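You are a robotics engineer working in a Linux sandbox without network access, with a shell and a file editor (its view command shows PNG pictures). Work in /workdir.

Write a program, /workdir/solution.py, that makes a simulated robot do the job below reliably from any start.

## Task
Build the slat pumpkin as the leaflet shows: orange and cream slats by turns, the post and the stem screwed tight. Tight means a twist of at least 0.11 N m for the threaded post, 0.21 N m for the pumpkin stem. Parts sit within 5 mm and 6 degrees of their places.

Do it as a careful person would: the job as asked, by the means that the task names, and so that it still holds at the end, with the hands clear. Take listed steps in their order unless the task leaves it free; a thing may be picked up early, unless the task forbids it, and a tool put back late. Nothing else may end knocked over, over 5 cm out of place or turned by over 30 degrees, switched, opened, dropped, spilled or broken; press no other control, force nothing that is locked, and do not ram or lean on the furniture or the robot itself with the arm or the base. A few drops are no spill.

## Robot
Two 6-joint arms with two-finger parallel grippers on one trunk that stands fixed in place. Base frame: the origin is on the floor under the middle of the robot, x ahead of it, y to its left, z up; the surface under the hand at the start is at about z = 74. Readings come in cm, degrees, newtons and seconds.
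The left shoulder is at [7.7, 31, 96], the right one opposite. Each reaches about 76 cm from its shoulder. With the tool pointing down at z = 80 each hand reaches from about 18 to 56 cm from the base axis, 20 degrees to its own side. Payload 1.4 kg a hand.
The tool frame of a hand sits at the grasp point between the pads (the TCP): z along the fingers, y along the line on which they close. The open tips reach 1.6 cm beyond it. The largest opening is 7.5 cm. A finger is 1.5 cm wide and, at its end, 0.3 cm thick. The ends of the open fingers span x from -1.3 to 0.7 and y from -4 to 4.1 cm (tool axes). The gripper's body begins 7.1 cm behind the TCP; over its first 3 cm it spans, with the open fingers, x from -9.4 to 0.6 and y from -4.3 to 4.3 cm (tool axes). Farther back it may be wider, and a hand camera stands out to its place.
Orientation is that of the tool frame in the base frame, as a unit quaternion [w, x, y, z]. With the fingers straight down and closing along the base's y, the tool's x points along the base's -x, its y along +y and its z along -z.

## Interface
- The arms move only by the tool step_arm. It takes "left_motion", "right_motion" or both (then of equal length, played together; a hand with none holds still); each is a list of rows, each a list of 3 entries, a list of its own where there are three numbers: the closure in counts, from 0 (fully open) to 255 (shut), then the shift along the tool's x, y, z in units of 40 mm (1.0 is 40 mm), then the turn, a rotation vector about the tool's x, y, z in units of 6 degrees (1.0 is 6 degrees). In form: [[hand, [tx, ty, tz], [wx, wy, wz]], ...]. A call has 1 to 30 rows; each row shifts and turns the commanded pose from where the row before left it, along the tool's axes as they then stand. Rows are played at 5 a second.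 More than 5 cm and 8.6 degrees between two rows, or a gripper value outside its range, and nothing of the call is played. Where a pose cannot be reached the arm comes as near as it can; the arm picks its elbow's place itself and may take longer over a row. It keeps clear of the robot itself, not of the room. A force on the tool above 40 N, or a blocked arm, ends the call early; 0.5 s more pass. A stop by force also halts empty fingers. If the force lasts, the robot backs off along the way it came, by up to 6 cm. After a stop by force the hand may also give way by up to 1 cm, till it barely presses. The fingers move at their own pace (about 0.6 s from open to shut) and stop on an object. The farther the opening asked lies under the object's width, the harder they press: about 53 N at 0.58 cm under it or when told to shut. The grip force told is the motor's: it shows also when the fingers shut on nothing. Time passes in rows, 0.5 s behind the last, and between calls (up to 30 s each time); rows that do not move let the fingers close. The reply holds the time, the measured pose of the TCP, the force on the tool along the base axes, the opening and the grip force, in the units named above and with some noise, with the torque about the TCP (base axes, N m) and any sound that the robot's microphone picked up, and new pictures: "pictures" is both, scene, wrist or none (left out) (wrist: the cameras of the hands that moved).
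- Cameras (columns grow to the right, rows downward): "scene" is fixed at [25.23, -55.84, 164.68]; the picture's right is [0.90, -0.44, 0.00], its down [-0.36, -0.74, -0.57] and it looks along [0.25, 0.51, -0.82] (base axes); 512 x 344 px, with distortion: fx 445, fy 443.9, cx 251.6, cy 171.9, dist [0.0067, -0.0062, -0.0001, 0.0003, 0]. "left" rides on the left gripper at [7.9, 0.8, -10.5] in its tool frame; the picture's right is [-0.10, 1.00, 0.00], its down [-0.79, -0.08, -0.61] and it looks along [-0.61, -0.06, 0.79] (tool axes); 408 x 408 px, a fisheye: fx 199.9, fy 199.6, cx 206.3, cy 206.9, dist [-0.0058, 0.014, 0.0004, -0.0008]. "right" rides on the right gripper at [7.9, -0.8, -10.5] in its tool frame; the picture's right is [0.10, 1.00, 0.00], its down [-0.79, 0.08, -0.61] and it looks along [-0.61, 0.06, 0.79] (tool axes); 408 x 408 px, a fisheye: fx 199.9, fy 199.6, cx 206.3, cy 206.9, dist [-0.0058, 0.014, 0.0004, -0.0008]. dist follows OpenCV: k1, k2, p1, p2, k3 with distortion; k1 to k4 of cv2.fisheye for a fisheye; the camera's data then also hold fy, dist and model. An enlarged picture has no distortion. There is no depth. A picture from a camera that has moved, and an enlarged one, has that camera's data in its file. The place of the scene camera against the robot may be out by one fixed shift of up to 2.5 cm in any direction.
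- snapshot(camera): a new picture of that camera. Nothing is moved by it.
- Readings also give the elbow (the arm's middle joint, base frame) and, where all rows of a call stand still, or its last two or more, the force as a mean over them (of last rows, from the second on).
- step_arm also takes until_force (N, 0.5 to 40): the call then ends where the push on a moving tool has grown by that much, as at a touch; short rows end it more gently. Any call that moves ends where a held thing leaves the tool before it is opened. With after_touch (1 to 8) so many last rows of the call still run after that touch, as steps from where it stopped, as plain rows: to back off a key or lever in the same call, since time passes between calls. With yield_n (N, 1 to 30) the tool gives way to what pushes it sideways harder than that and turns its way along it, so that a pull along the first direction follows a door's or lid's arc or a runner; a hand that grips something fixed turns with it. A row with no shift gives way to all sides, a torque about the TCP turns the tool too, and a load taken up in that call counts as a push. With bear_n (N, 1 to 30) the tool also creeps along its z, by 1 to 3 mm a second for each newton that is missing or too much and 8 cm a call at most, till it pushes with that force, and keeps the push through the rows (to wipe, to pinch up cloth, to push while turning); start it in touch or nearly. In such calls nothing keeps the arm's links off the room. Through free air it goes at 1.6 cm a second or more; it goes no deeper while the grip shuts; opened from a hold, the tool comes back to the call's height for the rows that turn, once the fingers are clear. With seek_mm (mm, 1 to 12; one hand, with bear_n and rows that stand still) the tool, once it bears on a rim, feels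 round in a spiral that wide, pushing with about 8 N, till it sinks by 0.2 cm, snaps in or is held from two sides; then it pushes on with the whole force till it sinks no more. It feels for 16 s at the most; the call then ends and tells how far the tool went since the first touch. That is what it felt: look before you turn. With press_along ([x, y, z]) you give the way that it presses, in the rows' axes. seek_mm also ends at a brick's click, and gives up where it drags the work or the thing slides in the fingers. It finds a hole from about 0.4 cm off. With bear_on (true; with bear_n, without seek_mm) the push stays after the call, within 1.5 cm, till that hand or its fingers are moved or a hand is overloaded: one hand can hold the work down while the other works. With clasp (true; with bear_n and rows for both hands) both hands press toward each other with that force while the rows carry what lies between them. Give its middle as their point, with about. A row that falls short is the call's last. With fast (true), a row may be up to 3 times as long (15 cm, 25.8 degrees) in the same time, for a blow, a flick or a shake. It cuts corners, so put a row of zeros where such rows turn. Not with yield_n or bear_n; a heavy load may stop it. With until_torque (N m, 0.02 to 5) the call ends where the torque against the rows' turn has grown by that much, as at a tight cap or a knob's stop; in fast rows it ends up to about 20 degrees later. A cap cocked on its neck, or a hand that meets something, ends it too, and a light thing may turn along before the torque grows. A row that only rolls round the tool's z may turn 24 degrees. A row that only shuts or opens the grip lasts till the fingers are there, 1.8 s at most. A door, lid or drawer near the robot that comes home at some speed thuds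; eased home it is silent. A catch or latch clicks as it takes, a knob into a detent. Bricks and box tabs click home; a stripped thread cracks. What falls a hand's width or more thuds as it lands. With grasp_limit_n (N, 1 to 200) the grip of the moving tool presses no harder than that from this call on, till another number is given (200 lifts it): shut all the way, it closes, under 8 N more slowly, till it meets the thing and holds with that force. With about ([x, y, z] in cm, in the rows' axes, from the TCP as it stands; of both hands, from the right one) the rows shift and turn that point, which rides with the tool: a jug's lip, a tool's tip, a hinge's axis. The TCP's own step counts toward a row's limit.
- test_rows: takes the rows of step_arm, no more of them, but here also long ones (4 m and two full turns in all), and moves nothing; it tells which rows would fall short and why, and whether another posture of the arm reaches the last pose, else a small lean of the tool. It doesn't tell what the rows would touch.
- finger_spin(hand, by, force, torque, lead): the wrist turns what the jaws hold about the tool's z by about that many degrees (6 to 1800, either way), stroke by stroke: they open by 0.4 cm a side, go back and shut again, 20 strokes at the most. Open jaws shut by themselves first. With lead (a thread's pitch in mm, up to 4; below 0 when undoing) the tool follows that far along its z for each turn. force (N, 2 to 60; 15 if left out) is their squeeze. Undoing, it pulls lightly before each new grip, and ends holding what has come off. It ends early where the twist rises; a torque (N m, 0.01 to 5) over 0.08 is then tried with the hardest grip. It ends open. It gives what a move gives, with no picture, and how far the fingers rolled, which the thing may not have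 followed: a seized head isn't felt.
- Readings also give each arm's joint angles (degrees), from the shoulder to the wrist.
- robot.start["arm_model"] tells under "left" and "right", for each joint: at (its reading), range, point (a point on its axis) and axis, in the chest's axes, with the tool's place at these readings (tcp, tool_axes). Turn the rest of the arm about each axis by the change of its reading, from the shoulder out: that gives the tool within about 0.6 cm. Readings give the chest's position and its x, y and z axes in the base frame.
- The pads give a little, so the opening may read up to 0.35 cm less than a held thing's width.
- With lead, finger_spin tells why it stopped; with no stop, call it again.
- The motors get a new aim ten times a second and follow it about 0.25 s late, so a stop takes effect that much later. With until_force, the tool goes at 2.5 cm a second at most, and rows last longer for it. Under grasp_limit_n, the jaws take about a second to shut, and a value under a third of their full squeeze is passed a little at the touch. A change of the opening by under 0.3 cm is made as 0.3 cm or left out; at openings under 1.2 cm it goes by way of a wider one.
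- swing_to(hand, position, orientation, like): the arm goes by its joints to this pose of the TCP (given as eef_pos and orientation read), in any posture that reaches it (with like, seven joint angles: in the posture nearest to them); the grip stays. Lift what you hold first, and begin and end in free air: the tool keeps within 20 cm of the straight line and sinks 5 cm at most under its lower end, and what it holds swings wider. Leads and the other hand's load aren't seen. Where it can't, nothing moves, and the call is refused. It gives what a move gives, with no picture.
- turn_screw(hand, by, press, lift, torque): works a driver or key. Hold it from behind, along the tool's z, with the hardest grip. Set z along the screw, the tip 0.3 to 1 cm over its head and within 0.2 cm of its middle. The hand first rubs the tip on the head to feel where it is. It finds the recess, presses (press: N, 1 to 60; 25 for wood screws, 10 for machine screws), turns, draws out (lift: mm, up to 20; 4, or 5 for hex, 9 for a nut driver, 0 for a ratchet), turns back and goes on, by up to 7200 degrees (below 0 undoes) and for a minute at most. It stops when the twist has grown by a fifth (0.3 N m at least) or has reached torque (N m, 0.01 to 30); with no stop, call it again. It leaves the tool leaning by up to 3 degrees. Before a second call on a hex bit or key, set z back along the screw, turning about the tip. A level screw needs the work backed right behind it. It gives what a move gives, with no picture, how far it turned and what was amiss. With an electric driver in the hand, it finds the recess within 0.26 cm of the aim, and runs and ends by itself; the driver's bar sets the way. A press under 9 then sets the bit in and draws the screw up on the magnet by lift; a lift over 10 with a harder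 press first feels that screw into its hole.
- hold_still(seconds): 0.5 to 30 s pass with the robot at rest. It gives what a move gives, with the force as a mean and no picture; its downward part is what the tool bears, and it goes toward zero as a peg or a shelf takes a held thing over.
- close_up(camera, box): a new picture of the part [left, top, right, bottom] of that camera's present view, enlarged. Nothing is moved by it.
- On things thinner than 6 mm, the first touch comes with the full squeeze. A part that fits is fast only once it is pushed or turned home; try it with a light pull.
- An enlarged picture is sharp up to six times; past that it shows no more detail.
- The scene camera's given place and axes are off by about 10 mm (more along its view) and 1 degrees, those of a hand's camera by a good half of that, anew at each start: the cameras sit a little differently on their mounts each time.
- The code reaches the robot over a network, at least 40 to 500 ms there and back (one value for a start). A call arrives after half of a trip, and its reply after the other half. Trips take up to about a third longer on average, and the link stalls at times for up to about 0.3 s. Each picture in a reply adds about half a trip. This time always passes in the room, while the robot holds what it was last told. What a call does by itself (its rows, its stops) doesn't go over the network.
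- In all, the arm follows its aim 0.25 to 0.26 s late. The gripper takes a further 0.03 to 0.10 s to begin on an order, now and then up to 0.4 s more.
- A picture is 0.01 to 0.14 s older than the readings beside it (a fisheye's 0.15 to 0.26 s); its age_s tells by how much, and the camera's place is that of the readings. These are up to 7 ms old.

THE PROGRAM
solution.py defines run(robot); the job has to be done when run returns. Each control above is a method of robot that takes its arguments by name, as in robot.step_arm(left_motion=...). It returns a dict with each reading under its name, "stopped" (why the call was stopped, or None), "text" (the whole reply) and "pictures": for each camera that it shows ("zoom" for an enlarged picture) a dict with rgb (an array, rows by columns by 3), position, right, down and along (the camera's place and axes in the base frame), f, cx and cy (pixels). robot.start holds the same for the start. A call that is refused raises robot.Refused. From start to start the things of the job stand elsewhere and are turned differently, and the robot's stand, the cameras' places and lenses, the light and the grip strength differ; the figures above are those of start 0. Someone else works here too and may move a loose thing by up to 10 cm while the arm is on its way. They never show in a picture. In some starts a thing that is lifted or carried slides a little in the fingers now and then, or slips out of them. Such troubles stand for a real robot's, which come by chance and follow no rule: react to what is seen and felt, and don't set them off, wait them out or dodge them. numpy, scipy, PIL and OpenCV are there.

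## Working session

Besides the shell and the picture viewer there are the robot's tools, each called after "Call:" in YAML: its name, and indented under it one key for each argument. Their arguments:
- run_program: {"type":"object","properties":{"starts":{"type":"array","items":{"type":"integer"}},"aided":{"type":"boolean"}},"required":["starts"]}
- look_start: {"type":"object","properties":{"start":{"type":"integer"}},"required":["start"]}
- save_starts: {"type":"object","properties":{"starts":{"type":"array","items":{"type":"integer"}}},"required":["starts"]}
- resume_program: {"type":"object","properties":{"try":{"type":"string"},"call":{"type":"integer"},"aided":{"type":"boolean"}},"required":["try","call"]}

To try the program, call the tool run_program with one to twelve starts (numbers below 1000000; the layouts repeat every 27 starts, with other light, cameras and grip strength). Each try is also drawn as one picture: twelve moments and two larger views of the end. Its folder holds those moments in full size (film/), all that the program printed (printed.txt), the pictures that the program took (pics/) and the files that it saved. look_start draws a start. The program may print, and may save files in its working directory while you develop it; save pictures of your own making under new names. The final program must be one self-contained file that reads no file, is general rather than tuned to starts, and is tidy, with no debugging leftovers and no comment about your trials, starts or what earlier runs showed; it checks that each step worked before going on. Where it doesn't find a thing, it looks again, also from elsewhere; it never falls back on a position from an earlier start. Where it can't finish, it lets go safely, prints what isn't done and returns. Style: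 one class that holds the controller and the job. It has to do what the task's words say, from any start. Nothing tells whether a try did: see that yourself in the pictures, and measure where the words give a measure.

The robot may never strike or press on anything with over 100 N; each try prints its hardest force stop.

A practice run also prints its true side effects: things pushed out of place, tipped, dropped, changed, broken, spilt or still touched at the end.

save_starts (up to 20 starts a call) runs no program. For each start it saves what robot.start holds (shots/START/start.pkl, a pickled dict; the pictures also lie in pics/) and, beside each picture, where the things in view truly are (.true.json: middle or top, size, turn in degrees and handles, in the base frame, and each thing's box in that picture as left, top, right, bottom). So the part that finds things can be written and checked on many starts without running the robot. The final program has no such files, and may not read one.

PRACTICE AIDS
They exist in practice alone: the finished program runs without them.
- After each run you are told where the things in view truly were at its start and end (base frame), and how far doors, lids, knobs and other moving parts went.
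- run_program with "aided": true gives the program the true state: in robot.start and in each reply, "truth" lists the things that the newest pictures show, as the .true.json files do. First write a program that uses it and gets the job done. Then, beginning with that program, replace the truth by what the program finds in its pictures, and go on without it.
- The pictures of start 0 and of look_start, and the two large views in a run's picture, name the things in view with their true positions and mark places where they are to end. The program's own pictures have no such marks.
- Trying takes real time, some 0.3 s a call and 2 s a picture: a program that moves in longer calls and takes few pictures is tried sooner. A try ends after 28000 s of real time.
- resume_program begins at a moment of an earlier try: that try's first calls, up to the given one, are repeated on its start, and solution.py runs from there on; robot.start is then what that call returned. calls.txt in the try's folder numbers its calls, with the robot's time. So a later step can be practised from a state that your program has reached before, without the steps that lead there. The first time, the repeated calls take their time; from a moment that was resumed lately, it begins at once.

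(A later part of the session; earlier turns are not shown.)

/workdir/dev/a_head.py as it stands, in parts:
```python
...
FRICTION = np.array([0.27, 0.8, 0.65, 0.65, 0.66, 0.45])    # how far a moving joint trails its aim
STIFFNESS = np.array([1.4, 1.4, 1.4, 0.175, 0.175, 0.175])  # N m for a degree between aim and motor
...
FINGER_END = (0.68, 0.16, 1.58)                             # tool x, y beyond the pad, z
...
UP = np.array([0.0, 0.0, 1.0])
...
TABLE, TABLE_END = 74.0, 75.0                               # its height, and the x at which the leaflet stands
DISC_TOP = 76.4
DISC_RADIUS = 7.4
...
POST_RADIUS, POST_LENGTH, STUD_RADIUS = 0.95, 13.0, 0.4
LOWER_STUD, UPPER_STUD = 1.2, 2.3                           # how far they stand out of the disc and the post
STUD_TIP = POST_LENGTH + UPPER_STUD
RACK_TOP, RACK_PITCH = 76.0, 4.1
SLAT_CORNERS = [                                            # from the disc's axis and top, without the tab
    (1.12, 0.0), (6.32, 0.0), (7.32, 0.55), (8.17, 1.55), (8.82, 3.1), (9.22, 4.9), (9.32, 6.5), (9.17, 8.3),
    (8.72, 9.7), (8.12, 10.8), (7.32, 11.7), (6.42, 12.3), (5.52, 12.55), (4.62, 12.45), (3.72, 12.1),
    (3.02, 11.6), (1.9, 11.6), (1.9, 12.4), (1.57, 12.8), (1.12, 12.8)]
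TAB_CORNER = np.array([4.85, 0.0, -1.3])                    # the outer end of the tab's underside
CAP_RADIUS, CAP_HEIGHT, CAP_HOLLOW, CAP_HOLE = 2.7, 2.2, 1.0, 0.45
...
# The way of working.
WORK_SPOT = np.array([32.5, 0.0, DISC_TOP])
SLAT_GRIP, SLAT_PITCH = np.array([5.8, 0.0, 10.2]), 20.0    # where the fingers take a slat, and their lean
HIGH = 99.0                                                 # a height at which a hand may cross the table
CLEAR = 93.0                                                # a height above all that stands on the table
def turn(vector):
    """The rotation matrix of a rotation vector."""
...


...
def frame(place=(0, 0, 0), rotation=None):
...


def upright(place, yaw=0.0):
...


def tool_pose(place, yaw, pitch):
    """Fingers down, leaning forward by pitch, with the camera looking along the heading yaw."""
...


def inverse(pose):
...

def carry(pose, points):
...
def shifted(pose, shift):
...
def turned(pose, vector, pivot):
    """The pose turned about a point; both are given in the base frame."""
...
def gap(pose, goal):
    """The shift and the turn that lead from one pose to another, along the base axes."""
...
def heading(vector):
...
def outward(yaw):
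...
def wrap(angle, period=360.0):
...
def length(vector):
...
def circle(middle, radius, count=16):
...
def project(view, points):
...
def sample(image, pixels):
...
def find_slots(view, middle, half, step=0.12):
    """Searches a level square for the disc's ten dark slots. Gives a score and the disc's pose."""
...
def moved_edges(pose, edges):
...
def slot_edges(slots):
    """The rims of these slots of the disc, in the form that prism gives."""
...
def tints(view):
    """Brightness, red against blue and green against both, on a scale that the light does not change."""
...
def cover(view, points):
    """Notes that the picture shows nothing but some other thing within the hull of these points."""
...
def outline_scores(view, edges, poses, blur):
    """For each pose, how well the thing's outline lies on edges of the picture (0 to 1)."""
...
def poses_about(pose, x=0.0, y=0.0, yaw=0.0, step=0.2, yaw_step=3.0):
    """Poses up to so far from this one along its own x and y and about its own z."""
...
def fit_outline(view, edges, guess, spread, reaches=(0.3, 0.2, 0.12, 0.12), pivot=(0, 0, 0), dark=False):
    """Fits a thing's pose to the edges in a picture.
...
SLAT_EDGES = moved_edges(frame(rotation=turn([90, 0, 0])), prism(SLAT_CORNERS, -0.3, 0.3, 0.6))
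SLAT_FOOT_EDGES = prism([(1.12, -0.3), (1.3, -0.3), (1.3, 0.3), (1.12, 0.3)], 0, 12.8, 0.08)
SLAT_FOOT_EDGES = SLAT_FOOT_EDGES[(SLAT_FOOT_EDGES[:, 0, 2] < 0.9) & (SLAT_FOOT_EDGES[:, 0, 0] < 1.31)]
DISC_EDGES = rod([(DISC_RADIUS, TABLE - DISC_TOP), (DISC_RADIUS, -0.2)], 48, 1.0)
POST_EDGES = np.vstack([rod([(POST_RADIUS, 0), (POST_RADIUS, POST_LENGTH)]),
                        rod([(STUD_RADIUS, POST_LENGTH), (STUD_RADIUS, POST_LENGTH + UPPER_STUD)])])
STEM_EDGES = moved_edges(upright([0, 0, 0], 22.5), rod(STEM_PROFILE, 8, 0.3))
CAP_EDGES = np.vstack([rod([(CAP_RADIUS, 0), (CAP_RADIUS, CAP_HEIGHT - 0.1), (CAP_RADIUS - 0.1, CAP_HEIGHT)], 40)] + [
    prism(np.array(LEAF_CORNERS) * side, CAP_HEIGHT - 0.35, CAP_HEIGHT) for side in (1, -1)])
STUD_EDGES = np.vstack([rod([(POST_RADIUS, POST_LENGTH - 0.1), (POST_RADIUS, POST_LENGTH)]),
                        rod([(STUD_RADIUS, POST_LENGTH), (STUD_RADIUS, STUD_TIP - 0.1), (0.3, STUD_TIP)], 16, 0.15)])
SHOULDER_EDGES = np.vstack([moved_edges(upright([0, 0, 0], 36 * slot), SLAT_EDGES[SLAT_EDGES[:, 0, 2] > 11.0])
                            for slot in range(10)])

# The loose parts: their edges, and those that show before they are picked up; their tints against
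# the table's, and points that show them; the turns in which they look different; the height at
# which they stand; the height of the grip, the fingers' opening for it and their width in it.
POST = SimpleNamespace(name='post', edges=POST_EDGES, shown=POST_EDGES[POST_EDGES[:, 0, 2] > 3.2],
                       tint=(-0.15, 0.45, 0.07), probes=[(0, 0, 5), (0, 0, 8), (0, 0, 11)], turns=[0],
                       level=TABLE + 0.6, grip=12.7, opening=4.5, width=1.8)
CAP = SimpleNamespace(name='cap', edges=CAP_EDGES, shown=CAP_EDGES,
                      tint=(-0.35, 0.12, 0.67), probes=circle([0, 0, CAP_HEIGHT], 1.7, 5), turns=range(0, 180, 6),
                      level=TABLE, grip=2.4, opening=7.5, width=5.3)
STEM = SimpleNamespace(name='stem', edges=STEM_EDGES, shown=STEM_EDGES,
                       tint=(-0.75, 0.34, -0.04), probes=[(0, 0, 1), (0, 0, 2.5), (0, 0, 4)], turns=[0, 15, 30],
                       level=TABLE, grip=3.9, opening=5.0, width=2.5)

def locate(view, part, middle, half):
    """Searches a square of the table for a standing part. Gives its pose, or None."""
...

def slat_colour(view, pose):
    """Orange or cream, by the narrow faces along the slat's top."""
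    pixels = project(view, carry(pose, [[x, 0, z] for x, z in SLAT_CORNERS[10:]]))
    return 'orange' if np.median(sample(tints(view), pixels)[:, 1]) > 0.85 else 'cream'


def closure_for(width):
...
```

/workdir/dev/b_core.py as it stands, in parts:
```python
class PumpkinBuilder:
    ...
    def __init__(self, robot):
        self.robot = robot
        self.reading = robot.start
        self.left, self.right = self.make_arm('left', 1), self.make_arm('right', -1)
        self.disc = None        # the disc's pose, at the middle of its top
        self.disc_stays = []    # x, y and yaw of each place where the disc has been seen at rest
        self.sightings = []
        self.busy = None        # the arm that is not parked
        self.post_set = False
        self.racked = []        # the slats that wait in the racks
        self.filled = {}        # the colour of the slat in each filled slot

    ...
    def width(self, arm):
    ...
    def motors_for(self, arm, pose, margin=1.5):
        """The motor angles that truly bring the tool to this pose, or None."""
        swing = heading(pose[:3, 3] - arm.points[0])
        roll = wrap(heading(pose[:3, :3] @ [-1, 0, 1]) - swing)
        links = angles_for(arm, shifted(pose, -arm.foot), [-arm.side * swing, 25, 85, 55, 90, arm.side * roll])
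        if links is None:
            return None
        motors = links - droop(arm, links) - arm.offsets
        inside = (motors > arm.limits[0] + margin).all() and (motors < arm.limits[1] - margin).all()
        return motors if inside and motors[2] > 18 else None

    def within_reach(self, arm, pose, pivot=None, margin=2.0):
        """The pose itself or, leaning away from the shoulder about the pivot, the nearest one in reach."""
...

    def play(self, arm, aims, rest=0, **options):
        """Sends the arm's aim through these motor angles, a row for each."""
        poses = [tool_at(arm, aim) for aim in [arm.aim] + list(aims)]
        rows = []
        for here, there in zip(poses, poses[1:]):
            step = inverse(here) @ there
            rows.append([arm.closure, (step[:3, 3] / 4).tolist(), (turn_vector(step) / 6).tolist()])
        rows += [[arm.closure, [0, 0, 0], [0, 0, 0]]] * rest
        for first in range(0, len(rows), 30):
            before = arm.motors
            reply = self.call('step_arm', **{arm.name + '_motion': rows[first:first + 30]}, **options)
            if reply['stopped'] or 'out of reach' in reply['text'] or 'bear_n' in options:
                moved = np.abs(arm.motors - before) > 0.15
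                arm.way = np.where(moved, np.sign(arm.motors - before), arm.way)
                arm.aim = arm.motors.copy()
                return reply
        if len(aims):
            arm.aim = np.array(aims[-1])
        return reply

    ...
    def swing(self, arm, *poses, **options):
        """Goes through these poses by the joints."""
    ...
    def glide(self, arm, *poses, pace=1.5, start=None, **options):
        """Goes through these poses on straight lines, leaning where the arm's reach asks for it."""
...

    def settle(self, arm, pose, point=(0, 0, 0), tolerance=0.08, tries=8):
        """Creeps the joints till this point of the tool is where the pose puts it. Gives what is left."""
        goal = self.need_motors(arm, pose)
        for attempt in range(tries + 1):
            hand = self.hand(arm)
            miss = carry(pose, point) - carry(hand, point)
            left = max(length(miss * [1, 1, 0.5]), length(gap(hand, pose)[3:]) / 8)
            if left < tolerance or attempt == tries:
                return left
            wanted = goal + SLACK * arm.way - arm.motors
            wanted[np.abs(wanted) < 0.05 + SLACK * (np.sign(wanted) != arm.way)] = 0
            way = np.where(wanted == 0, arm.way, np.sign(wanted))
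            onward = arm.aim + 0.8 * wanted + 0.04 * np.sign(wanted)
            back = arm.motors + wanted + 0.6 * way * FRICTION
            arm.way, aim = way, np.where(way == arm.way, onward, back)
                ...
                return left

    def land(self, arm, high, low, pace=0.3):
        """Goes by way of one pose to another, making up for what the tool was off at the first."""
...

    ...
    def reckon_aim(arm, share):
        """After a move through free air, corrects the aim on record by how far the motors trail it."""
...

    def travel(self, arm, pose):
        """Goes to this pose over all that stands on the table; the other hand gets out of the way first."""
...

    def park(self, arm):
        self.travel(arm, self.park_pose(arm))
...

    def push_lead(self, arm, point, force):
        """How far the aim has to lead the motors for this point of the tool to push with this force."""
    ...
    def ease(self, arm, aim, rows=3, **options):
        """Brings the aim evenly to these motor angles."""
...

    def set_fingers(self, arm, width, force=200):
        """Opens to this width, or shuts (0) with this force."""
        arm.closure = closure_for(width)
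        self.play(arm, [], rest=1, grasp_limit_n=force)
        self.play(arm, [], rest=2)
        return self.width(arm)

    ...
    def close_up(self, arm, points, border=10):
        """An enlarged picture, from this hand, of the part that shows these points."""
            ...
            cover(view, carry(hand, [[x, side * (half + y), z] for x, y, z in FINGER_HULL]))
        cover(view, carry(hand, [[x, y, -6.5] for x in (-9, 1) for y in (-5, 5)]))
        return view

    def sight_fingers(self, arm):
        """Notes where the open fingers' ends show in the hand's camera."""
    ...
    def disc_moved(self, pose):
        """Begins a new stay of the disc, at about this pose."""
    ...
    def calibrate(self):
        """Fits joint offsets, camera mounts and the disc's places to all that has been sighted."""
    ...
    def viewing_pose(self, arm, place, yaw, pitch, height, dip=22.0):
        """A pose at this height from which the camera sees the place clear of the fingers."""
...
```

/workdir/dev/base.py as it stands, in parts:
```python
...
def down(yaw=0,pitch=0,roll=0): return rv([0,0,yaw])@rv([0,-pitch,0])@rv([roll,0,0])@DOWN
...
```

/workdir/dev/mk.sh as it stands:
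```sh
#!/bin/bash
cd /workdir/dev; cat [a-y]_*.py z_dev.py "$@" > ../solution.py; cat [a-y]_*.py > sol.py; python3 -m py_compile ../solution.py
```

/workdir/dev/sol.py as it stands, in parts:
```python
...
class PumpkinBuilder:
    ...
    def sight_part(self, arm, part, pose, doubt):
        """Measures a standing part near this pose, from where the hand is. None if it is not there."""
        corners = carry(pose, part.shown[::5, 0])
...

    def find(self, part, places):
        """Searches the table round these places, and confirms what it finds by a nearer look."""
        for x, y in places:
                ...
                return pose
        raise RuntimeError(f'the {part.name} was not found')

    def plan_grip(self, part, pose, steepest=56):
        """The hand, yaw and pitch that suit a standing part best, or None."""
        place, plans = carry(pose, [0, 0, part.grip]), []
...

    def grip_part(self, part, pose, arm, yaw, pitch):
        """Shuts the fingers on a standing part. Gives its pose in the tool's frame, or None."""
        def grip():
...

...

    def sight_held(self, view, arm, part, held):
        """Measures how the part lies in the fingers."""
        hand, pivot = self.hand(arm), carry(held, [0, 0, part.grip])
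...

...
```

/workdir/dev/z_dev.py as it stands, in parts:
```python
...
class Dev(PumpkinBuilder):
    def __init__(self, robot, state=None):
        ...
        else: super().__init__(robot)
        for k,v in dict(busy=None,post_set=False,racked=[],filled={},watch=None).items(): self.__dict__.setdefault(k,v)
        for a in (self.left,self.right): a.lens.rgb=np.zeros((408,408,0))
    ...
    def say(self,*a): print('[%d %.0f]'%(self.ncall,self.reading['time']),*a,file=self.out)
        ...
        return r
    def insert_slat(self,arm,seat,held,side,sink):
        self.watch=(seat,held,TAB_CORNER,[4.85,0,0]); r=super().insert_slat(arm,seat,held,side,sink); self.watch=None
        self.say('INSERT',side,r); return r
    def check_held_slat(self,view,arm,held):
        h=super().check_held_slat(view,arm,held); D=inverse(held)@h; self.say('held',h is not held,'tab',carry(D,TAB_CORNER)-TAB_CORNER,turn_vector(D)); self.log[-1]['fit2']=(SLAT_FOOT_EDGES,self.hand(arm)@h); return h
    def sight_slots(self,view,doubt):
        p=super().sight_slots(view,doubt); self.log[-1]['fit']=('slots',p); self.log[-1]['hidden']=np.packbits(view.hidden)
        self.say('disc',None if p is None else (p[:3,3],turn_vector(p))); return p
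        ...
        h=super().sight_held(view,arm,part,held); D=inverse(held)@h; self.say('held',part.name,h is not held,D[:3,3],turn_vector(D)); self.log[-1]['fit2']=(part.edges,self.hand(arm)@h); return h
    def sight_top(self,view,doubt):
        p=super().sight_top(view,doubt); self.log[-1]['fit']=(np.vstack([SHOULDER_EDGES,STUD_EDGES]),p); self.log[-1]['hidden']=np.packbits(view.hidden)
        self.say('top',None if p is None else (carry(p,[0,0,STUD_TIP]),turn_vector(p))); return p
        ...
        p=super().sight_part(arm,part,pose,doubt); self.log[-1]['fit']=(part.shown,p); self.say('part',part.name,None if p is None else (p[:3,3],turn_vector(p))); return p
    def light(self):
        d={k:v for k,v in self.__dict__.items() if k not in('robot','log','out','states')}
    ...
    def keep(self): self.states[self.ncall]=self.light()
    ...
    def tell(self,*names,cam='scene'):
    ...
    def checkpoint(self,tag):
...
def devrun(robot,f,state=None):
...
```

```bash
cd /workdir/dev; python3 - <<'E'
s=open('a_head.py').read()
s=s.replace("SLAT_GRIP, SLAT_PITCH = np.array([5.8, 0.0, 10.2]), 20.0 ","SLAT_GRIP, SLAT_PITCH = np.array([5.8, 0.0, 10.2]), 23.0 ")
s=s.replace("WORK_SPOT = np.array([32.5, 0.0, DISC_TOP])\n","""WORK_SPOT, WORK_YAW = np.array([32.0, 0.0, DISC_TOP]), 18.0  # here the two hands reach all ten slots
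LEFT_FIRST = [5, 6, 7, 1, 0, 9, 8, 2, 3, 4]                 # the slots, by how well the left hand reaches them
PECKS = [(0, 0)] * 3 + [(0.24, yaw) for yaw in (0, 180, 60, 240, 120, 300)]  # how far and which way from a stud
""")
s=s.replace('''
# The loose parts:''','''CAP_SEAT = frame([0, 0, POST_LENGTH - CAP_HOLLOW])

# The loose parts:''')
s=s.replace("level=TABLE + 0.6, grip=12.7, opening=4.5, width=1.8)","level=TABLE + 0.6, grip=12.7, opening=4.5, width=1.8, mouth=0.0)")
s=s.replace("level=TABLE, grip=2.4, opening=7.5, width=5.3)","level=TABLE, grip=2.2, opening=7.5, width=5.25, mouth=CAP_HOLLOW)")
s=s.replace("level=TABLE, grip=3.9, opening=5.0, width=2.5)","level=TABLE, grip=3.9, opening=5.0, width=2.5, mouth=0.0)")
s=s.replace('''def slat_colour(view, pose):
    """Orange or cream, by the narrow faces along the slat's top."""
    pixels = project(view, carry(pose, [[x, 0, z] for x, z in SLAT_CORNERS[10:]]))
    return 'orange' if np.median(sample(tints(view), pixels)[:, 1]) > 0.85 else 'cream'
''','''def slat_redness(view, pose):
    """Tells orange from cream, by the narrow faces along the slat's top."""
    pixels = project(view, carry(pose, [[x, 0, z] for x, z in SLAT_CORNERS[10:]]))
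    return float(np.median(sample(tints(view), pixels)[:, 1]))
''')
open('a_head.py','w').write(s)

s=open('b_core.py').read()
a=s.index('    def settle('); b=s.index('    def land(')
s=s[:a]+s[b:]
a=s.index('    def travel('); b=s.index('    def park(')
s=s[:a]+'''    def peck(self, arm, pose, rise, sink):
        """Lifts the tool over this pose and lowers it straight down past it."""
        top = shifted(pose, rise * UP)
        self.glide(arm, top, pace=0.7, rest=0)
        self.glide(arm, shifted(pose, -sink * UP), start=top, pace=0.3)

    def lift(self, arm, height, pace=1.2):
        self.glide(arm, shifted(self.hand(arm), height * UP), pace=pace, rest=0)

    def travel(self, arm, pose):
        """Goes to this pose over all that stands on the table; the other hand gets out of the way first."""
        if self.busy not in (None, arm):
            self.park(self.busy)
        self.busy = arm
        here, pose = self.hand(arm), self.drawn_in(arm, pose)
        start, end = (self.drawn_in(arm, shifted(low, max(0, HIGH - low[2, 3]) * UP)) for low in (here, pose))
        if here[2, 3] < HIGH - 1:
            self.glide(arm, start, pace=2.5, rest=0)
        if pose[2, 3] < HIGH - 1:
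            self.swing(arm, end, pace=3.5, rest=0)
            self.glide(arm, pose, start=end, pace=2.5, rest=2)
        else:
            self.swing(arm, pose, pace=3.5, rest=2)
        self.reckon_aim(arm, 0.5)

'''+s[b:]
s=s.replace('''    def play(self''','''    def drawn_in(self, arm, pose):
        """The pose itself or the nearest one in reach on the way to the shoulder."""
        for distance in range(25):
            nearer = shifted(pose, -distance * outward(self.facing(arm, pose[:3, 3])))
            if self.motors_for(arm, nearer, 2.5) is not None:
                return nearer
        return self.within_reach(arm, pose)

    def least_pitch(self, arm, pose_at, pitches):
        """The first of these pitches for which the arm reaches with ease; for a steep one, barely."""
        for pitch in pitches:
            if self.motors_for(arm, pose_at(pitch), 3.5 if pitch < 42 else 2.2) is not None:
                return pitch
        return None

    def play(self''',1)
s=s.replace("motors[2] > 18 else None","motors[2] > 12 * margin else None")
s=s.replace("""if reply['stopped'] or 'out of reach' in reply['text'] or 'bear_n' in options:""","""if reply['stopped'] or 'out of reach' in reply['text']:""")
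s=s.replace('''    def set_fingers(self, arm, width, force=200):
        """Opens to this width, or shuts (0) with this force."""
        arm.closure = closure_for(width)
        self.play(arm, [], rest=1, grasp_limit_n=force)
''','''    def set_fingers(self, arm, width):
        """Opens to this width, or shuts (0). Gives the width reached."""
        arm.closure = closure_for(width)
        self.play(arm, [], rest=1)
''')
s=s.replace("        self.post_set = False\n","        self.post_set = self.cap_set = False\n        self.load = None        # the edges of what the busy hand holds, in the tool's frame\n")
s=s.replace('''        cover(view, carry(hand, [[x, y, -6.5] for x in (-9, 1) for y in (-5, 5)]))
''','''        cover(view, carry(hand, [[x, y, -6.5] for x in (-9, 1) for y in (-5, 5)]))
''')
s=s.replace("        self.busy = None        # the arm that is not parked\n","        self.busy = None        # the arm that is not parked\n")
open('b_core.py','w').write(s)
E
cat > c_disc.py <<'E'

    # ---- Step 1: the disc ----

    def ready_hands(self):
        """Parks both hands, after a look at their fingers against the bare table."""
        for arm in (self.left, self.right):
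            for x, y, yaw in ((25, 25, -50), (28, 22, -20), (26, 18, -70)):
                self.travel(arm, tool_pose([x, y * arm.side, 88], yaw * arm.side, 0))
                if self.sight_fingers(arm):
                    break
        self.calibrate()

    def find_disc(self):
        """Searches the table for the disc and measures its place. Gives the hand that is nearer to it."""
        for x, y, yaw in ((49, -1, 0), (49, 1, 0), (36, 10, 0), (36, -10, 0), (60, 8, -20), (60, -8, 20)):
            arm, middle = self.left if y > 0 else self.right, np.array([x, y, DISC_TOP])
            self.travel(arm, self.viewing_pose(arm, middle, yaw, 15, 103))
            score, pose = find_slots(self.close_up(arm, circle(middle, 21), 0), middle, 15, step=0.16)
            if score < 0.15 or pose[0, 3] > TABLE_END - DISC_RADIUS:
                continue
            self.disc_moved(pose)
            arm = self.left if pose[1, 3] > 0 else self.right
            for pitch, height, doubt in ((25, 99, 6), (30, 90, 3)):
                place = self.disc[:3, 3]
                self.travel(arm, self.viewing_pose(arm, place, self.facing(arm, place), pitch, height))
                if self.sight_disc(arm, doubt) is None:
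                    break
                self.calibrate()
            else:
                return arm
        raise RuntimeError('the disc was not found')

    def drag_disc(self, arm):
        """Takes the disc by its stud and slides it to the work spot. Gives whether it got hold of it."""
        stud, yaw = self.disc[:3, 3] + 0.2 * UP, self.facing(arm, self.disc[:3, 3])

        def grip(pitch, up=0.0):
            end = stud + 0.25 * outward(yaw) + up * UP
            return tool_pose(end - tool_pose([0, 0, 0], yaw, pitch)[:3, :3] @ FINGER_END * 1, yaw, pitch)

        pitch = self.least_pitch(arm, lambda pitch: grip(pitch, 4), range(16, 56, 2))
        if pitch is None:
            raise RuntimeError('the disc is out of reach')
        arm.closure = closure_for(3.2)
        self.glide(arm, grip(pitch, 5), rest=0)
        self.land(arm, grip(pitch, 2), grip(pitch), pace=0.5)
        gripped = 0.35 < self.set_fingers(arm, 0) < 1.2
        if gripped:
            hand, start = self.hand(arm), self.disc
            goal = upright(WORK_SPOT, heading(start[:3, 0]) + wrap(WORK_YAW - heading(start[:3, 0]), 36))
            straight = np.clip(start[0, 3] - 42, 0, 6)
            self.glide(arm, shifted(hand, [-straight, 0, 0]), goal @ inverse(start) @ hand, pace=1.0, rest=3)
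            self.disc_moved(upright([*(self.hand(arm) @ inverse(hand) @ start)[:2, 3], DISC_TOP], WORK_YAW))
        self.set_fingers(arm, 3.2)
        self.lift(arm, 4)
        arm.closure = closure_for(7.5)
        return gripped

    def sight_disc_all_round(self, arm):
        """Sights the disc from postures like those in which the hand will work. Gives whether it is there."""
        facing = self.facing(arm, WORK_SPOT)
        views = ((-45, 20, 97), (0, 30, 88), (-50, 10, 90), (-100, 12, 93), (10, 5, 87), (60, 15, 89), (100, 12, 92))
        for index, (swerve, pitch, height) in enumerate(views):
            pose = self.viewing_pose(arm, self.disc[:3, 3], facing + swerve * arm.side, pitch, height)
            if index:
                self.swing(arm, self.within_reach(arm, pose), rest=2, pace=3.5)
                self.sight_disc(arm, 2.0)
                continue
            self.travel(arm, pose)
            if self.sight_disc(arm, 6.0) is None:
                return False
            self.calibrate()
        return length(self.disc[:3, 3] - WORK_SPOT) < 2.5

    def place_disc(self):
        """Slides the disc to the work spot and calibrates both arms on it."""
        self.ready_hands()
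        for _ in range(5):
            arm = self.find_disc()
            other = self.left if arm is self.right else self.right
            if self.drag_disc(arm) and self.sight_disc_all_round(arm) and self.sight_disc_all_round(other):
                self.calibrate()
                return
        raise RuntimeError('the disc did not come to the work spot')

    def sight_slots(self, view, doubt, yaw_doubt=9):
        """Measures the disc's pose by its empty slots and its rim. None if it is not near its last place."""
        for slot in self.filled:
            cover(view, carry(self.slot_pose(slot), SLAT_EDGES[:, 0]))
        if self.post_set:
            cover(view, carry(self.disc, POST_EDGES[:, 0]))
        slots = slot_edges([slot for slot in range(10) if slot not in self.filled])
        edges = np.vstack([slots, DISC_EDGES])
        poses = poses_about(self.disc, doubt, doubt, yaw_doubt)
        guess = poses[outline_scores(view, edges, poses, 0.12).argmax()]
        guess = fit_outline(view, edges, guess, [1, 1, 0.2, 0.4, 0.4, 5], (0.25, 0.15))[0]
        pose, share, _ = fit_outline(view, slots, guess, [0.3, 0.3, 0.1, 0.3, 0.3, 1], (0.15, 0.1), dark=True)
        if share < 0.5:
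            return None
        yaw = heading(pose[:3, 0])
        self.disc = upright([*pose[:2, 3], DISC_TOP], yaw if self.filled else WORK_YAW + wrap(yaw - WORK_YAW, 36))
        return pose @ upright([0, 0, 0], heading(self.disc[:3, 0]) - yaw)

    def sight_top(self, view, doubt, yaw_doubt=9):
        """Measures the disc's pose by the top of the pumpkin. None if it is not near its last place."""
        edges = np.vstack([moved_edges(CAP_SEAT, CAP_EDGES), STUD_EDGES[STUD_EDGES[:, 0, 2] > 14.2]] if self.cap_set
                          else [SHOULDER_EDGES, STUD_EDGES])
        poses = poses_about(self.disc, doubt, doubt, yaw_doubt)
        guess = poses[outline_scores(view, edges, poses, 0.12).argmax()]
        pose, share, _ = fit_outline(view, edges, guess, [0.5, 0.5, 0.2, 0.4, 0.4, 3], (0.25, 0.15, 0.1),
                                     pivot=(0, 0, POST_LENGTH))
        if share < 0.4:
            return None
        self.disc = upright([*carry(pose, [0, 0, POST_LENGTH])[:2], DISC_TOP], heading(pose[:3, 0]))
        return pose

    def sight_work(self, view, doubt, yaw_doubt=9):
        """Measures the disc's pose by what shows best at this stage."""
        pose = (self.sight_top if len(self.filled) == 10 else self.sight_slots)(view, doubt, yaw_doubt)
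        if pose is None:
            raise RuntimeError('disc lost')
        return pose

    def work_points(self):
        """Points round what shows the disc's pose best at this stage."""
        if len(self.filled) == 10:
            return circle(self.disc[:3, 3] + 12.5 * UP, 7.5)
        return circle(self.disc[:3, 3], DISC_RADIUS + 1)
E
cat > d_parts.py <<'E'

    # ---- Fetching the loose parts ----

    def sight_part(self, arm, part, pose, doubt):
        """Measures a standing part near this pose, from where the hand is. None if it is not there."""
        corners = carry(pose, part.shown[::5, 0])
        view = self.close_up(arm, np.vstack([corners + doubt * outward(yaw) for yaw in range(0, 360, 90)]), 4)
        return locate(view, part, pose[:3, 3], doubt)

    def find(self, part, places):
        """Searches the table round these places, and confirms what it finds by a nearer look."""
        for x, y in places:
            arm, middle = self.left if y > 0 else self.right, np.array([x, y, TABLE + part.grip / 2])
            self.travel(arm, self.viewing_pose(arm, middle, self.facing(arm, middle), 25, 103))
            view = self.close_up(arm, np.vstack([circle(middle + z * UP, 17) for z in (-3, 6)]), 0)
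            pose = locate(view, part, middle, 14)
            if pose is not None:
                pose = self.sight_part(arm, part, pose, 2.0)
            if pose is not None:
                return pose
        raise RuntimeError(f'the {part.name} was not found')

    def plan_grip(self, part, pose, steepest):
        """The hand, yaw and pitch that suit a standing part best, or None."""
        place, plans = carry(pose, [0, 0, part.grip + 2]), []
        for arm in (self.left, self.right):
            for swerve in range(-80, 81, 5) if part is CAP else [0]:
                yaw = self.facing(arm, place) + swerve
                askew = abs(wrap(yaw - heading(pose[:3, 0]), 180)) if part is CAP else 0
                pitches = range(16, steepest + 1, 2) if askew <= 26 else []
                pitch = self.least_pitch(arm, lambda pitch: tool_pose(place, yaw, pitch), pitches)
                if pitch is not None:
                    plans.append((pitch + 0.3 * askew + 0.05 * abs(swerve), arm, yaw, pitch))
        return min(plans, key=lambda plan: plan[0])[1:] if plans else None

    def grip_part(self, part, pose, arm, yaw, pitch):
        """Shuts the fingers on a standing part. Gives its pose in the tool's frame, or None."""
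        def grip(up=0.0):
            return tool_pose(carry(pose, [0, 0, part.grip + up]), yaw, pitch)

        arm.closure = closure_for(7.5)
        self.travel(arm, shifted(grip(5.5), -3 * outward(yaw)))
        pose = self.sight_part(arm, part, pose, 2.0)
        if pose is None:
            return None
        arm.closure = closure_for(part.opening)
        self.glide(arm, grip(4.8), pace=1.2, rest=0)
        self.land(arm, grip(2.5), grip(), pace=0.6)
        if abs(self.set_fingers(arm, 0) - part.width) > 0.45:
            self.set_fingers(arm, part.opening)
            self.lift(arm, 5)
            return None
        held = inverse(self.hand(arm)) @ upright(pose[:3, 3], heading(pose[:3, 0]) if part is CAP else yaw)
        return shifted(held, [0, -carry(held, [0, 0, part.grip])[1], 0])

    def pull_cap(self, pose):
        """Draws the cap nearer with two fingertips on its top."""
        arm = self.left if pose[1, 3] > 0 else self.right
        yaw = self.facing(arm, pose[:3, 3])

        def touch(pitch, up):
            end = carry(pose, [0, 0, CAP_HEIGHT + up]) - 0.6 * outward(yaw)
            return tool_pose(end - tool_pose([0, 0, 0], yaw, pitch)[:3, :3] @ FINGER_END, yaw, pitch)

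        pitch = self.least_pitch(arm, lambda pitch: touch(pitch, 2), range(20, 56, 2))
        if pitch is None:
            raise RuntimeError('the cap is out of reach')
        arm.closure = closure_for(2.0)
        self.travel(arm, shifted(touch(pitch, 5), -3 * outward(yaw)))
        pose = self.sight_part(arm, CAP, pose, 2.0)
        if pose is not None:
            self.land(arm, touch(pitch, 1.5), touch(pitch, -0.7))
            self.glide(arm, shifted(touch(pitch, -0.7), -6 * outward(yaw)), start=touch(pitch, -0.7), pace=0.6)
            self.lift(arm, 4)

    def fetch(self, part, places):
        """Finds a part and lifts it. Gives the hand and the part's pose in the tool's frame."""
        for _ in range(7):
            pose = self.find(part, places)
            places = [pose[:2, 3], *places]
            plan = self.plan_grip(part, pose, 40 if part is CAP else 56)
            if plan is None and part is CAP:
                self.pull_cap(pose)
                continue
            if plan is None:
                raise RuntimeError(f'the {part.name} is out of reach')
            arm, held = plan[0], self.grip_part(part, pose, *plan)
            if held is not None:
                self.lift(arm, 3.5, pace=0.7)
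                if self.holds(arm):
                    self.load = moved_edges(held, part.edges)
                    return arm, held
        raise RuntimeError(f'the {part.name} could not be picked up')

    def holds(self, arm):
        return self.width(arm) > 0.25

    def release(self, arm, opening):
        """Stops pushing, then opens the fingers."""
        self.ease(arm, arm.motors, 2)
        self.set_fingers(arm, opening)
        self.load = None

    def sight_held(self, view, arm, part, held):
        """Measures how the part lies in the fingers."""
        hand, pivot = self.hand(arm), carry(held, [0, 0, part.grip])
        marks = np.arange(-0.9, 0.91, 0.15)
        slides = np.array([(x, z, lean) for x in marks for z in marks for lean in range(-9, 10, 3)])
        poses = np.array([hand @ shifted(turned(held, [0, lean, 0], pivot), [x, 0, z]) for x, z, lean in slides])
        guess = poses[(outline_scores(view, part.edges, poses, 0.1) - np.abs(slides) @ [0.02, 0.02, 0.002]).argmax()]
        if part is CAP:
            poses = poses_about(guess, 0.2, 0.2, 12, yaw_step=2)
            guess = poses[outline_scores(view, part.edges, poses, 0.1).argmax()]
        pose, share, _ = fit_outline(view, part.edges, guess, [0.3, 0.3, 0.3, 2, 2, 4], (0.25, 0.15, 0.1, 0.08),
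                                     pivot=(0, 0, part.grip))
        return inverse(hand) @ pose if share > 0.4 else held

    # ---- Steps 2, 5 and 6: the parts that go on a stud ----

    def set_on_stud(self, arm, part, held, yaw):
        """Pecks at the free stud with the held part, turned to this yaw, till it sinks onto it.

        Gives the part's pose in the tool's frame.
        """
        height = (STUD_TIP if self.post_set else LOWER_STUD) - part.mouth
        for _ in range(4):
            self.glide(arm, upright(carry(self.disc, [0, 0, height + part.mouth + 1.8]), yaw) @ inverse(held), rest=2)
            self.reckon_aim(arm, 0.5)
            if not self.holds(arm):
                raise RuntimeError(f'the {part.name} slipped out')
            own = carry(self.hand(arm) @ held, part.edges[::7, 0])
            view = self.close_up(arm, np.vstack([self.work_points(), own[own[:, 2] < own[:, 2].min() + 6]]), 2)
            held = self.sight_held(view, arm, part, held)
            cover(view, carry(self.hand(arm) @ held, part.edges[:, 0]))
            seat = upright(carry(self.sight_work(view, 1.6), [0, 0, height]), yaw)
            bias = np.zeros(3)
            for distance, way in PECKS:
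                offset = distance * outward(way)
                self.peck(arm, shifted(seat, offset + bias) @ inverse(held), 1.3, 0.9)
                miss = carry(self.hand(arm) @ held, [0, 0, 0]) - seat[:3, 3]
                if miss[2] < -0.42 and length(miss[:2]) < 0.7:
                    return held
                bias += 0.8 * (offset - miss) * [1, 1, 0]
            self.lift(arm, 2, pace=0.7)
        raise RuntimeError(f'the {part.name} did not go onto its stud')

    def start_thread(self, arm, part, held):
        """Sets the held part on its stud and turns it on far enough to stand by itself."""
        facing = self.facing(arm, self.disc[:3, 3])
        height = STUD_TIP if self.post_set else LOWER_STUD
        over = upright(carry(self.disc, [0, 0, height + 3]), facing + 55) @ inverse(held)
        if part is POST:
            self.glide(arm, over, pace=2.0, rest=0)
        else:
            self.travel(arm, over)
        held = self.set_on_stud(arm, part, held, facing + 55)
        foot = carry(self.hand(arm) @ held, [0, 0, 0]) - 0.5 * UP
        self.glide(arm, *[upright(foot, facing + yaw) @ inverse(held) for yaw in range(50, -66, -5)])
        self.release(arm, part.opening)
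        self.lift(arm, 5.5)

    def twist(self, arm, place, span, press):
        """Takes the part on the disc's axis at this place and turns it clockwise, pressing it down.

        Gives the greatest twist felt, in N m.
        """
        facing = self.facing(arm, place)
        self.glide(arm, *[tool_pose(place, yaw, 0) for yaw in (facing, facing + 90)], rest=2)
        self.set_fingers(arm, 0)
        if not self.holds(arm):
            raise RuntimeError('nothing to turn')
        place = np.r_[place[:2], self.hand(arm)[2, 3] - press]
        start, twists = facing + 90, []
        self.glide(arm, tool_pose(place, start, 0))
        for end in np.linspace(start, start - span, 1 + int(np.ceil(span / 60)))[1:]:
            self.glide(arm, tool_pose(place, end, 0), start=tool_pose(place, start, 0))
            twists.append((abs(arm.aim[5] - arm.motors[5]) - FRICTION[5]) * STIFFNESS[5])
            start = end
        return twists

    def screw_tight(self, arm, part, height, wanted):
        """Turns the part on, stroke by stroke, till it takes the disc along with this twist."""
        facing = self.facing(arm, self.disc[:3, 3])
        opening, press = part.width + 2.0, 0.6
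        arm.closure = closure_for(opening)
        self.glide(arm, tool_pose(carry(self.disc, [0, 0, height + 5.5]), facing - 30, 0), rest=2)
        for stroke in range(18):
            view = self.close_up(arm, self.work_points(), 2)
            if part is STEM:
                cover(view, carry(self.disc, STEM_EDGES[:, 0] + 14.2 * UP))
            self.sight_work(view, 1.4, 9 if press < 1 else 90 if part is STEM else 18)
            if stroke == 0:
                self.glide(arm, tool_pose(carry(self.disc, [0, 0, height + 3]), facing - 30, 0),
                           tool_pose(carry(self.disc, [0, 0, height]), facing - 30, 0), pace=0.8, rest=0)
            twists = self.twist(arm, carry(self.disc, [0, 0, height]), 180, press)
            self.release(arm, opening)
            if min(twists[-2:]) > wanted:
                return
            if twists[-1] > 0.12:
                press = min(press + 1.0, 3.6)
        raise RuntimeError(f'the {part.name} did not get tight')

    def fit_post(self):
        """Step 2: screws the post onto the disc's stud, and turns the disc so that all slots can be reached."""
        self.survey_racks()
        inner = min((slat.pose for slat in self.racked if slat.arm is self.left), key=lambda pose: pose[1, 3])
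        arm, held = self.fetch(POST, [(62, inner[1, 3] + 3), (62, inner[1, 3] - 10), (66, inner[1, 3] + 14)])
        hand = self.hand(arm)
        foot = carry(hand @ held, [0, 0, 0])
        lane = inner[1, 3] - 7
        way = [(foot[0], foot[1]), (min(foot[0], inner[0, 3] + 14), lane + 1), (inner[0, 3] - 3, lane - 1)]
        self.glide(arm, *[shifted(hand, [x, y, 81.5] - foot) for x, y in way], rest=0)
        self.start_thread(arm, POST, held)
        self.post_set = True
        self.screw_tight(arm, POST, 12.6, 0.24)
        for _ in range(3):
            self.sight_work(self.close_up(arm, self.work_points(), 2), 1.4, 18)
            askew = heading(self.disc[:3, 0]) - WORK_YAW
            if abs(askew) < 4:
                break
            self.twist(arm, carry(self.disc, [0, 0, 12.6]), askew % 36 + 1.5, 0.6)
            self.release(arm, POST.width + 2.0)
        self.lift(arm, 6)

    def fit_cap(self):
        """Step 5: sets the leaf cap over the slats' horns, with its leaves in line with two slats."""
        arm, held = self.fetch(CAP, [(62, -22), (62, -3), (56, -36), (62, 16), (46, -20), (46, 2)])
        hand = self.hand(arm)
        yaw = self.facing(arm, self.disc[:3, 3]) + heading((hand @ held)[:3, 0]) - heading(hand[:3, 2] - hand[:3, 0])
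        yaw += wrap(heading(self.disc[:3, 0]) - yaw, 36)
        self.travel(arm, upright(carry(self.disc, [0, 0, STUD_TIP + 3]), yaw) @ inverse(held))
        held = self.set_on_stud(arm, CAP, held, yaw)
        yaw += wrap(heading(self.disc[:3, 0]) - yaw, 36)
        foot = carry(self.hand(arm) @ held, [0, 0, 0])
        self.glide(arm, upright([*foot[:2], DISC_TOP + CAP_SEAT[2, 3] - 1.0], yaw) @ inverse(held), pace=0.3)
        self.release(arm, 6.8)
        self.lift(arm, 4.5)
        self.disc, self.cap_set = upright(self.disc[:3, 3], yaw), True
        self.glide(arm, self.viewing_pose(arm, carry(self.disc, [0, 0, 14]), self.facing(arm, foot), 20, 99), rest=2)
        pose = self.sight_work(self.close_up(arm, self.work_points(), 4), 1.4)
        if pose[2, 3] > DISC_TOP + 0.45:
            raise RuntimeError('the cap does not sit')

    def fit_stem(self):
        """Step 6: screws the stem onto the post."""
        arm, held = self.fetch(STEM, [(61, 9), (62, -8), (62, 26), (46, 8), (62, -26), (46, -12)])
        self.start_thread(arm, STEM, held)
        self.screw_tight(arm, STEM, 14.2 + 3.7, 0.36)
        self.lift(arm, 4.5)
E
cat > e_slats.py <<'E'

    # ---- Steps 3 and 4: the slats ----

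    def survey_rack(self, arm):
        """Finds the five slats in the rack on this hand's side."""
        for y, height in ((24, 101), (17, 99), (31, 103)):
            middle = np.array([48.0, y * arm.side, RACK_TOP])
            self.travel(arm, self.within_reach(arm, self.viewing_pose(arm, middle + [2, 0, 5], 0, 25, height)))
            view = self.close_up(arm, [middle + [x, y, z] for x in (-6, 10) for y in (-17, 17) for z in (0, 13)], 0)
            poses = poses_about(upright(middle), 9, 20.5, step=RACK_PITCH / 16)
            scores = outline_scores(view, SLAT_EDGES, poses, 0.13).reshape(-1, 161)
            rows = sum(scores[:, 16 * k:16 * k + 97] for k in range(5)) / 5
            row, column = np.unravel_index(rows.argmax(), rows.shape)
            found = poses.reshape(-1, 161, 4, 4)[row, column:column + 65:16]
            if rows.max() > 0.35 and scores[row, column:column + 65:16].min() > 0.2:
                return [SimpleNamespace(arm=arm, pose=pose, redness=slat_redness(view, pose)) for pose in found]
        raise RuntimeError(f'the {arm.name} rack of slats was not found')

    def survey_racks(self):
        """Finds all ten slats; the five redder ones are the orange ones."""
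        self.racked = self.survey_rack(self.right) + self.survey_rack(self.left)
        for rank, slat in enumerate(sorted(self.racked, key=lambda slat: slat.redness)):
            slat.colour = 'cream' if rank < 5 else 'orange'

    def slot_pose(self, slot, disc=None):
        """The pose of a slat that sits in this slot."""
        return (self.disc if disc is None else disc) @ upright([0, 0, 0], 36 * slot)

    def pick_slat(self, slat):
        """Lifts a slat out of its rack. Gives its pose in the tool's frame, or None if the fingers are empty."""
        arm, planned = slat.arm, inverse(tool_pose(SLAT_GRIP, 0, SLAT_PITCH))
        arm.closure = closure_for(2.8)
        self.travel(arm, shifted(slat.pose @ inverse(planned), [-2, 0, 8]))
        view = self.close_up(arm, carry(slat.pose, SLAT_EDGES[:, 0]), 20)
        poses = poses_about(slat.pose, 1.6, 1.6)
        guess = poses[outline_scores(view, SLAT_EDGES, poses, 0.1).argmax()]
        pose, share, _ = fit_outline(view, SLAT_EDGES, guess, [0.5, 0.5, 0.15, 0.5, 0.3, 2], pivot=(5, 0, 0))
        if share < 0.4:
            return None
        grip = pose @ inverse(planned)
        self.glide(arm, shifted(grip, 5.5 * UP), rest=0)
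        self.land(arm, shifted(grip, 2.5 * UP), grip, pace=0.7)
        self.set_fingers(arm, 0)
        held = inverse(self.hand(arm)) @ pose
        held = frame(held[:3, 3] * [1, 0, 1], turn(gap(planned, held)[3:] * [0, 1, 0]) @ planned[:3, :3])
        lifted = shifted(self.hand(arm), 3 * UP)
        self.glide(arm, lifted, pace=0.7, rest=0)
        if not self.holds(arm):
            self.set_fingers(arm, 2.8)
            return None
        self.load = moved_edges(held, SLAT_EDGES)
        self.glide(arm, shifted(lifted, [-9, 0, CLEAR + 11.5 - lifted[2, 3]]), pace=2.5, rest=0)
        return held

    def sight_held_slat(self, view, arm, held):
        """Measures, by the foot of its inner edge, how the slat has turned in the fingers."""
        hand = self.hand(arm)
        leans = np.arange(-10, 10.1, 0.4)
        poses = [hand @ held @ frame(SLAT_GRIP, turn([0, lean, 0])) @ frame(-SLAT_GRIP) for lean in leans]
        guess = poses[(outline_scores(view, SLAT_FOOT_EDGES, poses, 0.06) - 0.005 * np.abs(leans)).argmax()]
        pose, share, _ = fit_outline(view, SLAT_FOOT_EDGES, guess, [0.1, 0.15, 0.02, 0.6, 0.8, 0.2],
                                     (0.2, 0.12, 0.08), pivot=SLAT_GRIP)
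        return inverse(hand) @ pose if share > 0.4 else held

    @staticmethod
    def slat_over(seat, held, out, aside, up, lean=10.0, tilt=0.0):
        """The tool's pose that has the tab's outer end so far from where it enters the slot."""
        corner = frame([TAB_CORNER[0] + out, aside, up], turn([tilt, lean, 0]))
        return seat @ corner @ frame(-TAB_CORNER) @ inverse(held)

    def insert_slat(self, arm, seat, held, side):
        """Sets the tab's lowest corner down beside the slot, slides it in and presses the slat home."""
        tip = carry(held, TAB_CORNER)

        def at(out, aside, up, lean=10.0, tilt=6.0):
            return self.slat_over(seat, held, out, side * aside, up, lean, -side * tilt)

        def tip_now():
            return (carry(inverse(seat) @ self.hand(arm), tip) - [TAB_CORNER[0], 0, 0]) * [1, side, 1]

        def lead(out, aside, down):
            return self.push_lead(arm, tip, seat[:3, :3] @ [out, side * aside, -down])

        wanted, aimed = np.array([-0.12, -0.2, 0.0]), np.array([-0.12, -0.2, 0.0])
        self.land(arm, at(-0.12, -0.2, 1.5), at(-0.12, -0.2, 0.45))
        aimed += (wanted + 0.45 * UP - tip_now()) * [0.8, 0.8, 0]
        for _ in range(4):
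            self.peck(arm, at(*aimed), 1.2, 0.4)
            landed = tip_now()
            if (np.abs(landed - wanted) < [0.15, 0.15, 0.25]).all() or landed[2] < -0.3 and abs(landed[1]) < 0.15:
                break
            aimed += 0.9 * (wanted - landed) * [1, 1, 0] + max(0, landed[2] - 0.1) * UP
            wanted[2] = aimed[2]
        resting = arm.aim.copy()
        for force in np.arange(1.2, 4.1, 0.55):
            self.ease(arm, resting + lead(0.3 * force, force, 0.5), 2)
            slid = tip_now()[1] - 0.16 * force
            if slid > 1.2:
                return False
            if slid > max(-0.05, landed[1] + 0.1) or tip_now()[2] < landed[2] - 0.2:
                break
        out, level = tip_now()[0], max(landed[2], wanted[2] - 0.15)
        self.ease(arm, resting + lead(1.8, 0.8, 2.0), 3)
        self.glide(arm, at(out, slid, level - 0.2, 9, 0), start=at(out, slid, level), lead=lead(1.3, 0.4, 2))
        self.glide(arm, at(0, slid, level - 0.5, 3, 0), at(0, slid, level - 1.3, 0, 0), pace=0.25,
                   start=at(out, slid, level - 0.2, 9, 0), lead=lead(0.7, 0, 2.5))
        self.ease(arm, arm.aim + lead(-0.7, 0, 1.5), 2)
        return tip_now()[2] < level - 0.85

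    def set_slat(self, arm, held, slot):
        """Carries the held slat to its slot and seats it there."""
        def beside(up):
            return self.slat_over(self.slot_pose(slot), held, 3.0, 0, up)

        self.travel(arm, self.within_reach(arm, beside(CLEAR - DISC_TOP)))
        view = self.close_up(arm, circle(self.disc[:3, 3], DISC_RADIUS + 2), 4)
        cover(view, carry(self.hand(arm) @ held, SLAT_EDGES[:, 0]))
        self.sight_work(view, 2.0)
        side = 1 if wrap(heading(self.slot_pose(slot)[:3, 0]) - self.facing(arm, self.disc[:3, 3])) > 0 else -1
        for attempt in range(8):
            if not self.holds(arm):
                raise RuntimeError('a slat slipped out')
            self.glide(arm, beside(1.5), pace=2.0, rest=2)
            view = self.close_up(arm, carry(self.slot_pose(slot), [[x, y, 0] for x in (0, 9) for y in (-5, 5)]), 2)
            held = self.sight_held_slat(view, arm, held)
            cover(view, carry(self.hand(arm) @ held, SLAT_EDGES[:, 0]))
            seat = self.slot_pose(slot, self.sight_work(view, 1.6))
            if self.insert_slat(arm, seat, held, side if attempt % 3 < 2 else -side):
                self.release(arm, 1.9)
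                self.lift(arm, 4.5)
                return
            self.ease(arm, arm.motors, 2)
            self.lift(arm, DISC_TOP + 1.4 - carry(self.hand(arm) @ held, TAB_CORNER)[2], pace=0.6)
        raise RuntimeError('a slat did not go into its slot')

    def fit_slats(self, colour):
        """Sets the five slats of this colour into every other slot."""
        slots = [slot for slot in LEFT_FIRST if slot % 2 == (colour == 'orange') and slot not in self.filled]
        slats = sorted((slat for slat in self.racked if slat.colour == colour),
                       key=lambda slat: (slat.arm is self.right, abs(slat.pose[1, 3])))
        jobs = sorted(zip(slots, slats), key=lambda job: job[1].arm is not self.busy)
        for slot, slat in jobs:
            for _ in range(3):
                held = self.pick_slat(slat)
                if held is not None:
                    break
            else:
                raise RuntimeError(f'one of the {colour} slats could not be picked up')
            self.racked = [other for other in self.racked if other is not slat]
            self.set_slat(slat.arm, held, slot)
            self.filled[slot] = colour
E
python3 - <<'E'
s=open('z_dev.py').read()
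s=s.replace("dict(busy=None,","dict(load=None,cap_set=False,busy=None,")
s=s.replace("insert_slat(self,arm,seat,held,side,sink)","insert_slat(self,arm,seat,held,side)").replace("insert_slat(arm,seat,held,side,sink)","insert_slat(arm,seat,held,side)")
s=s.replace("check_held_slat","sight_held_slat")
s=s.replace("sight_slots(self,view,doubt)","sight_slots(self,view,*a)").replace("sight_slots(view,doubt)","sight_slots(view,*a)")
s=s.replace("sight_top(self,view,doubt)","sight_top(self,view,*a)").replace("sight_top(view,doubt)","sight_top(view,*a)")
s=s.replace("(np.vstack([SHOULDER_EDGES,STUD_EDGES]),p)","(moved_edges(CAP_SEAT,CAP_EDGES) if self.cap_set else np.vstack([SHOULDER_EDGES,STUD_EDGES]),p)")
s=s.replace("    def light(self):","""    def twist(self,arm,place,span,press):
        t=super().twist(arm,place,span,press); self.say('twist',round(span),press,np.array(t),'z',self.hand(arm)[2,3].round(2),'F',self.reading[arm.name+'_force'],'M',self.reading[arm.name+'_moment'],self.width(arm)); return t
    def set_on_stud(self,arm,part,held,yaw):
        self.pk=(part,held); h=super().set_on_stud(arm,part,held,yaw); self.pk=None; self.say('ONSTUD',part.name); return h
    def peck(self,arm,pose,rise,sink):
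        super().peck(arm,pose,rise,sink)
        if getattr(self,'pk',None): self.say('peck',carry(self.hand(arm),self.pk[1][:3,3]),'aimed',carry(pose,self.pk[1][:3,3]))
    def grip_part(self,part,pose,arm,yaw,pitch):
        h=super().grip_part(part,pose,arm,yaw,pitch); self.say('GRIP',part.name,arm.name,round(yaw),pitch,self.width(arm),None if h is None else carry(h,[0,0,part.grip])); return h
    def drag_disc(self,arm):
        r=super().drag_disc(arm); self.say('DRAG',r,self.disc[:3,3]); return r
    def sight_disc(self,arm,doubt):
        p=super().sight_disc(arm,doubt); self.log[-1]['fit']=('slots',p); self.say('sd',arm.name,None if p is None else p[:3,3]); return p
    def pick_slat(self,slat):
        h=super().pick_slat(slat); self.say('PICKED',slat.arm.name,slat.colour,round(slat.redness,2),slat.pose[:3,3],self.width(slat.arm),None if h is None else carry(h,SLAT_GRIP)); return h
    def set_slat(self,arm,held,slot):
        self.say('SLOT',slot,arm.name); self.held=held; self.keep(); super().set_slat(arm,held,slot)
    def light(self):""")
open('z_dev.py','w').write(s)
E
cat > e22.py <<'E'
def job(d):
    d.filled={k:'x' for k in range(10)}; d.post_set=True
    d.pull_cap(d.find(CAP,[(62,-22)])); d.tell('cap')
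    d.fit_cap(); d.tell('cap','disc'); d.checkpoint('cap')
    d.fit_stem(); d.tell('cap','disc','stem','post'); d.park(d.busy)
def run(robot): devrun(robot,job,('021_start3',715))
E
./mk.sh e22.py
```

```text
(no output)
```

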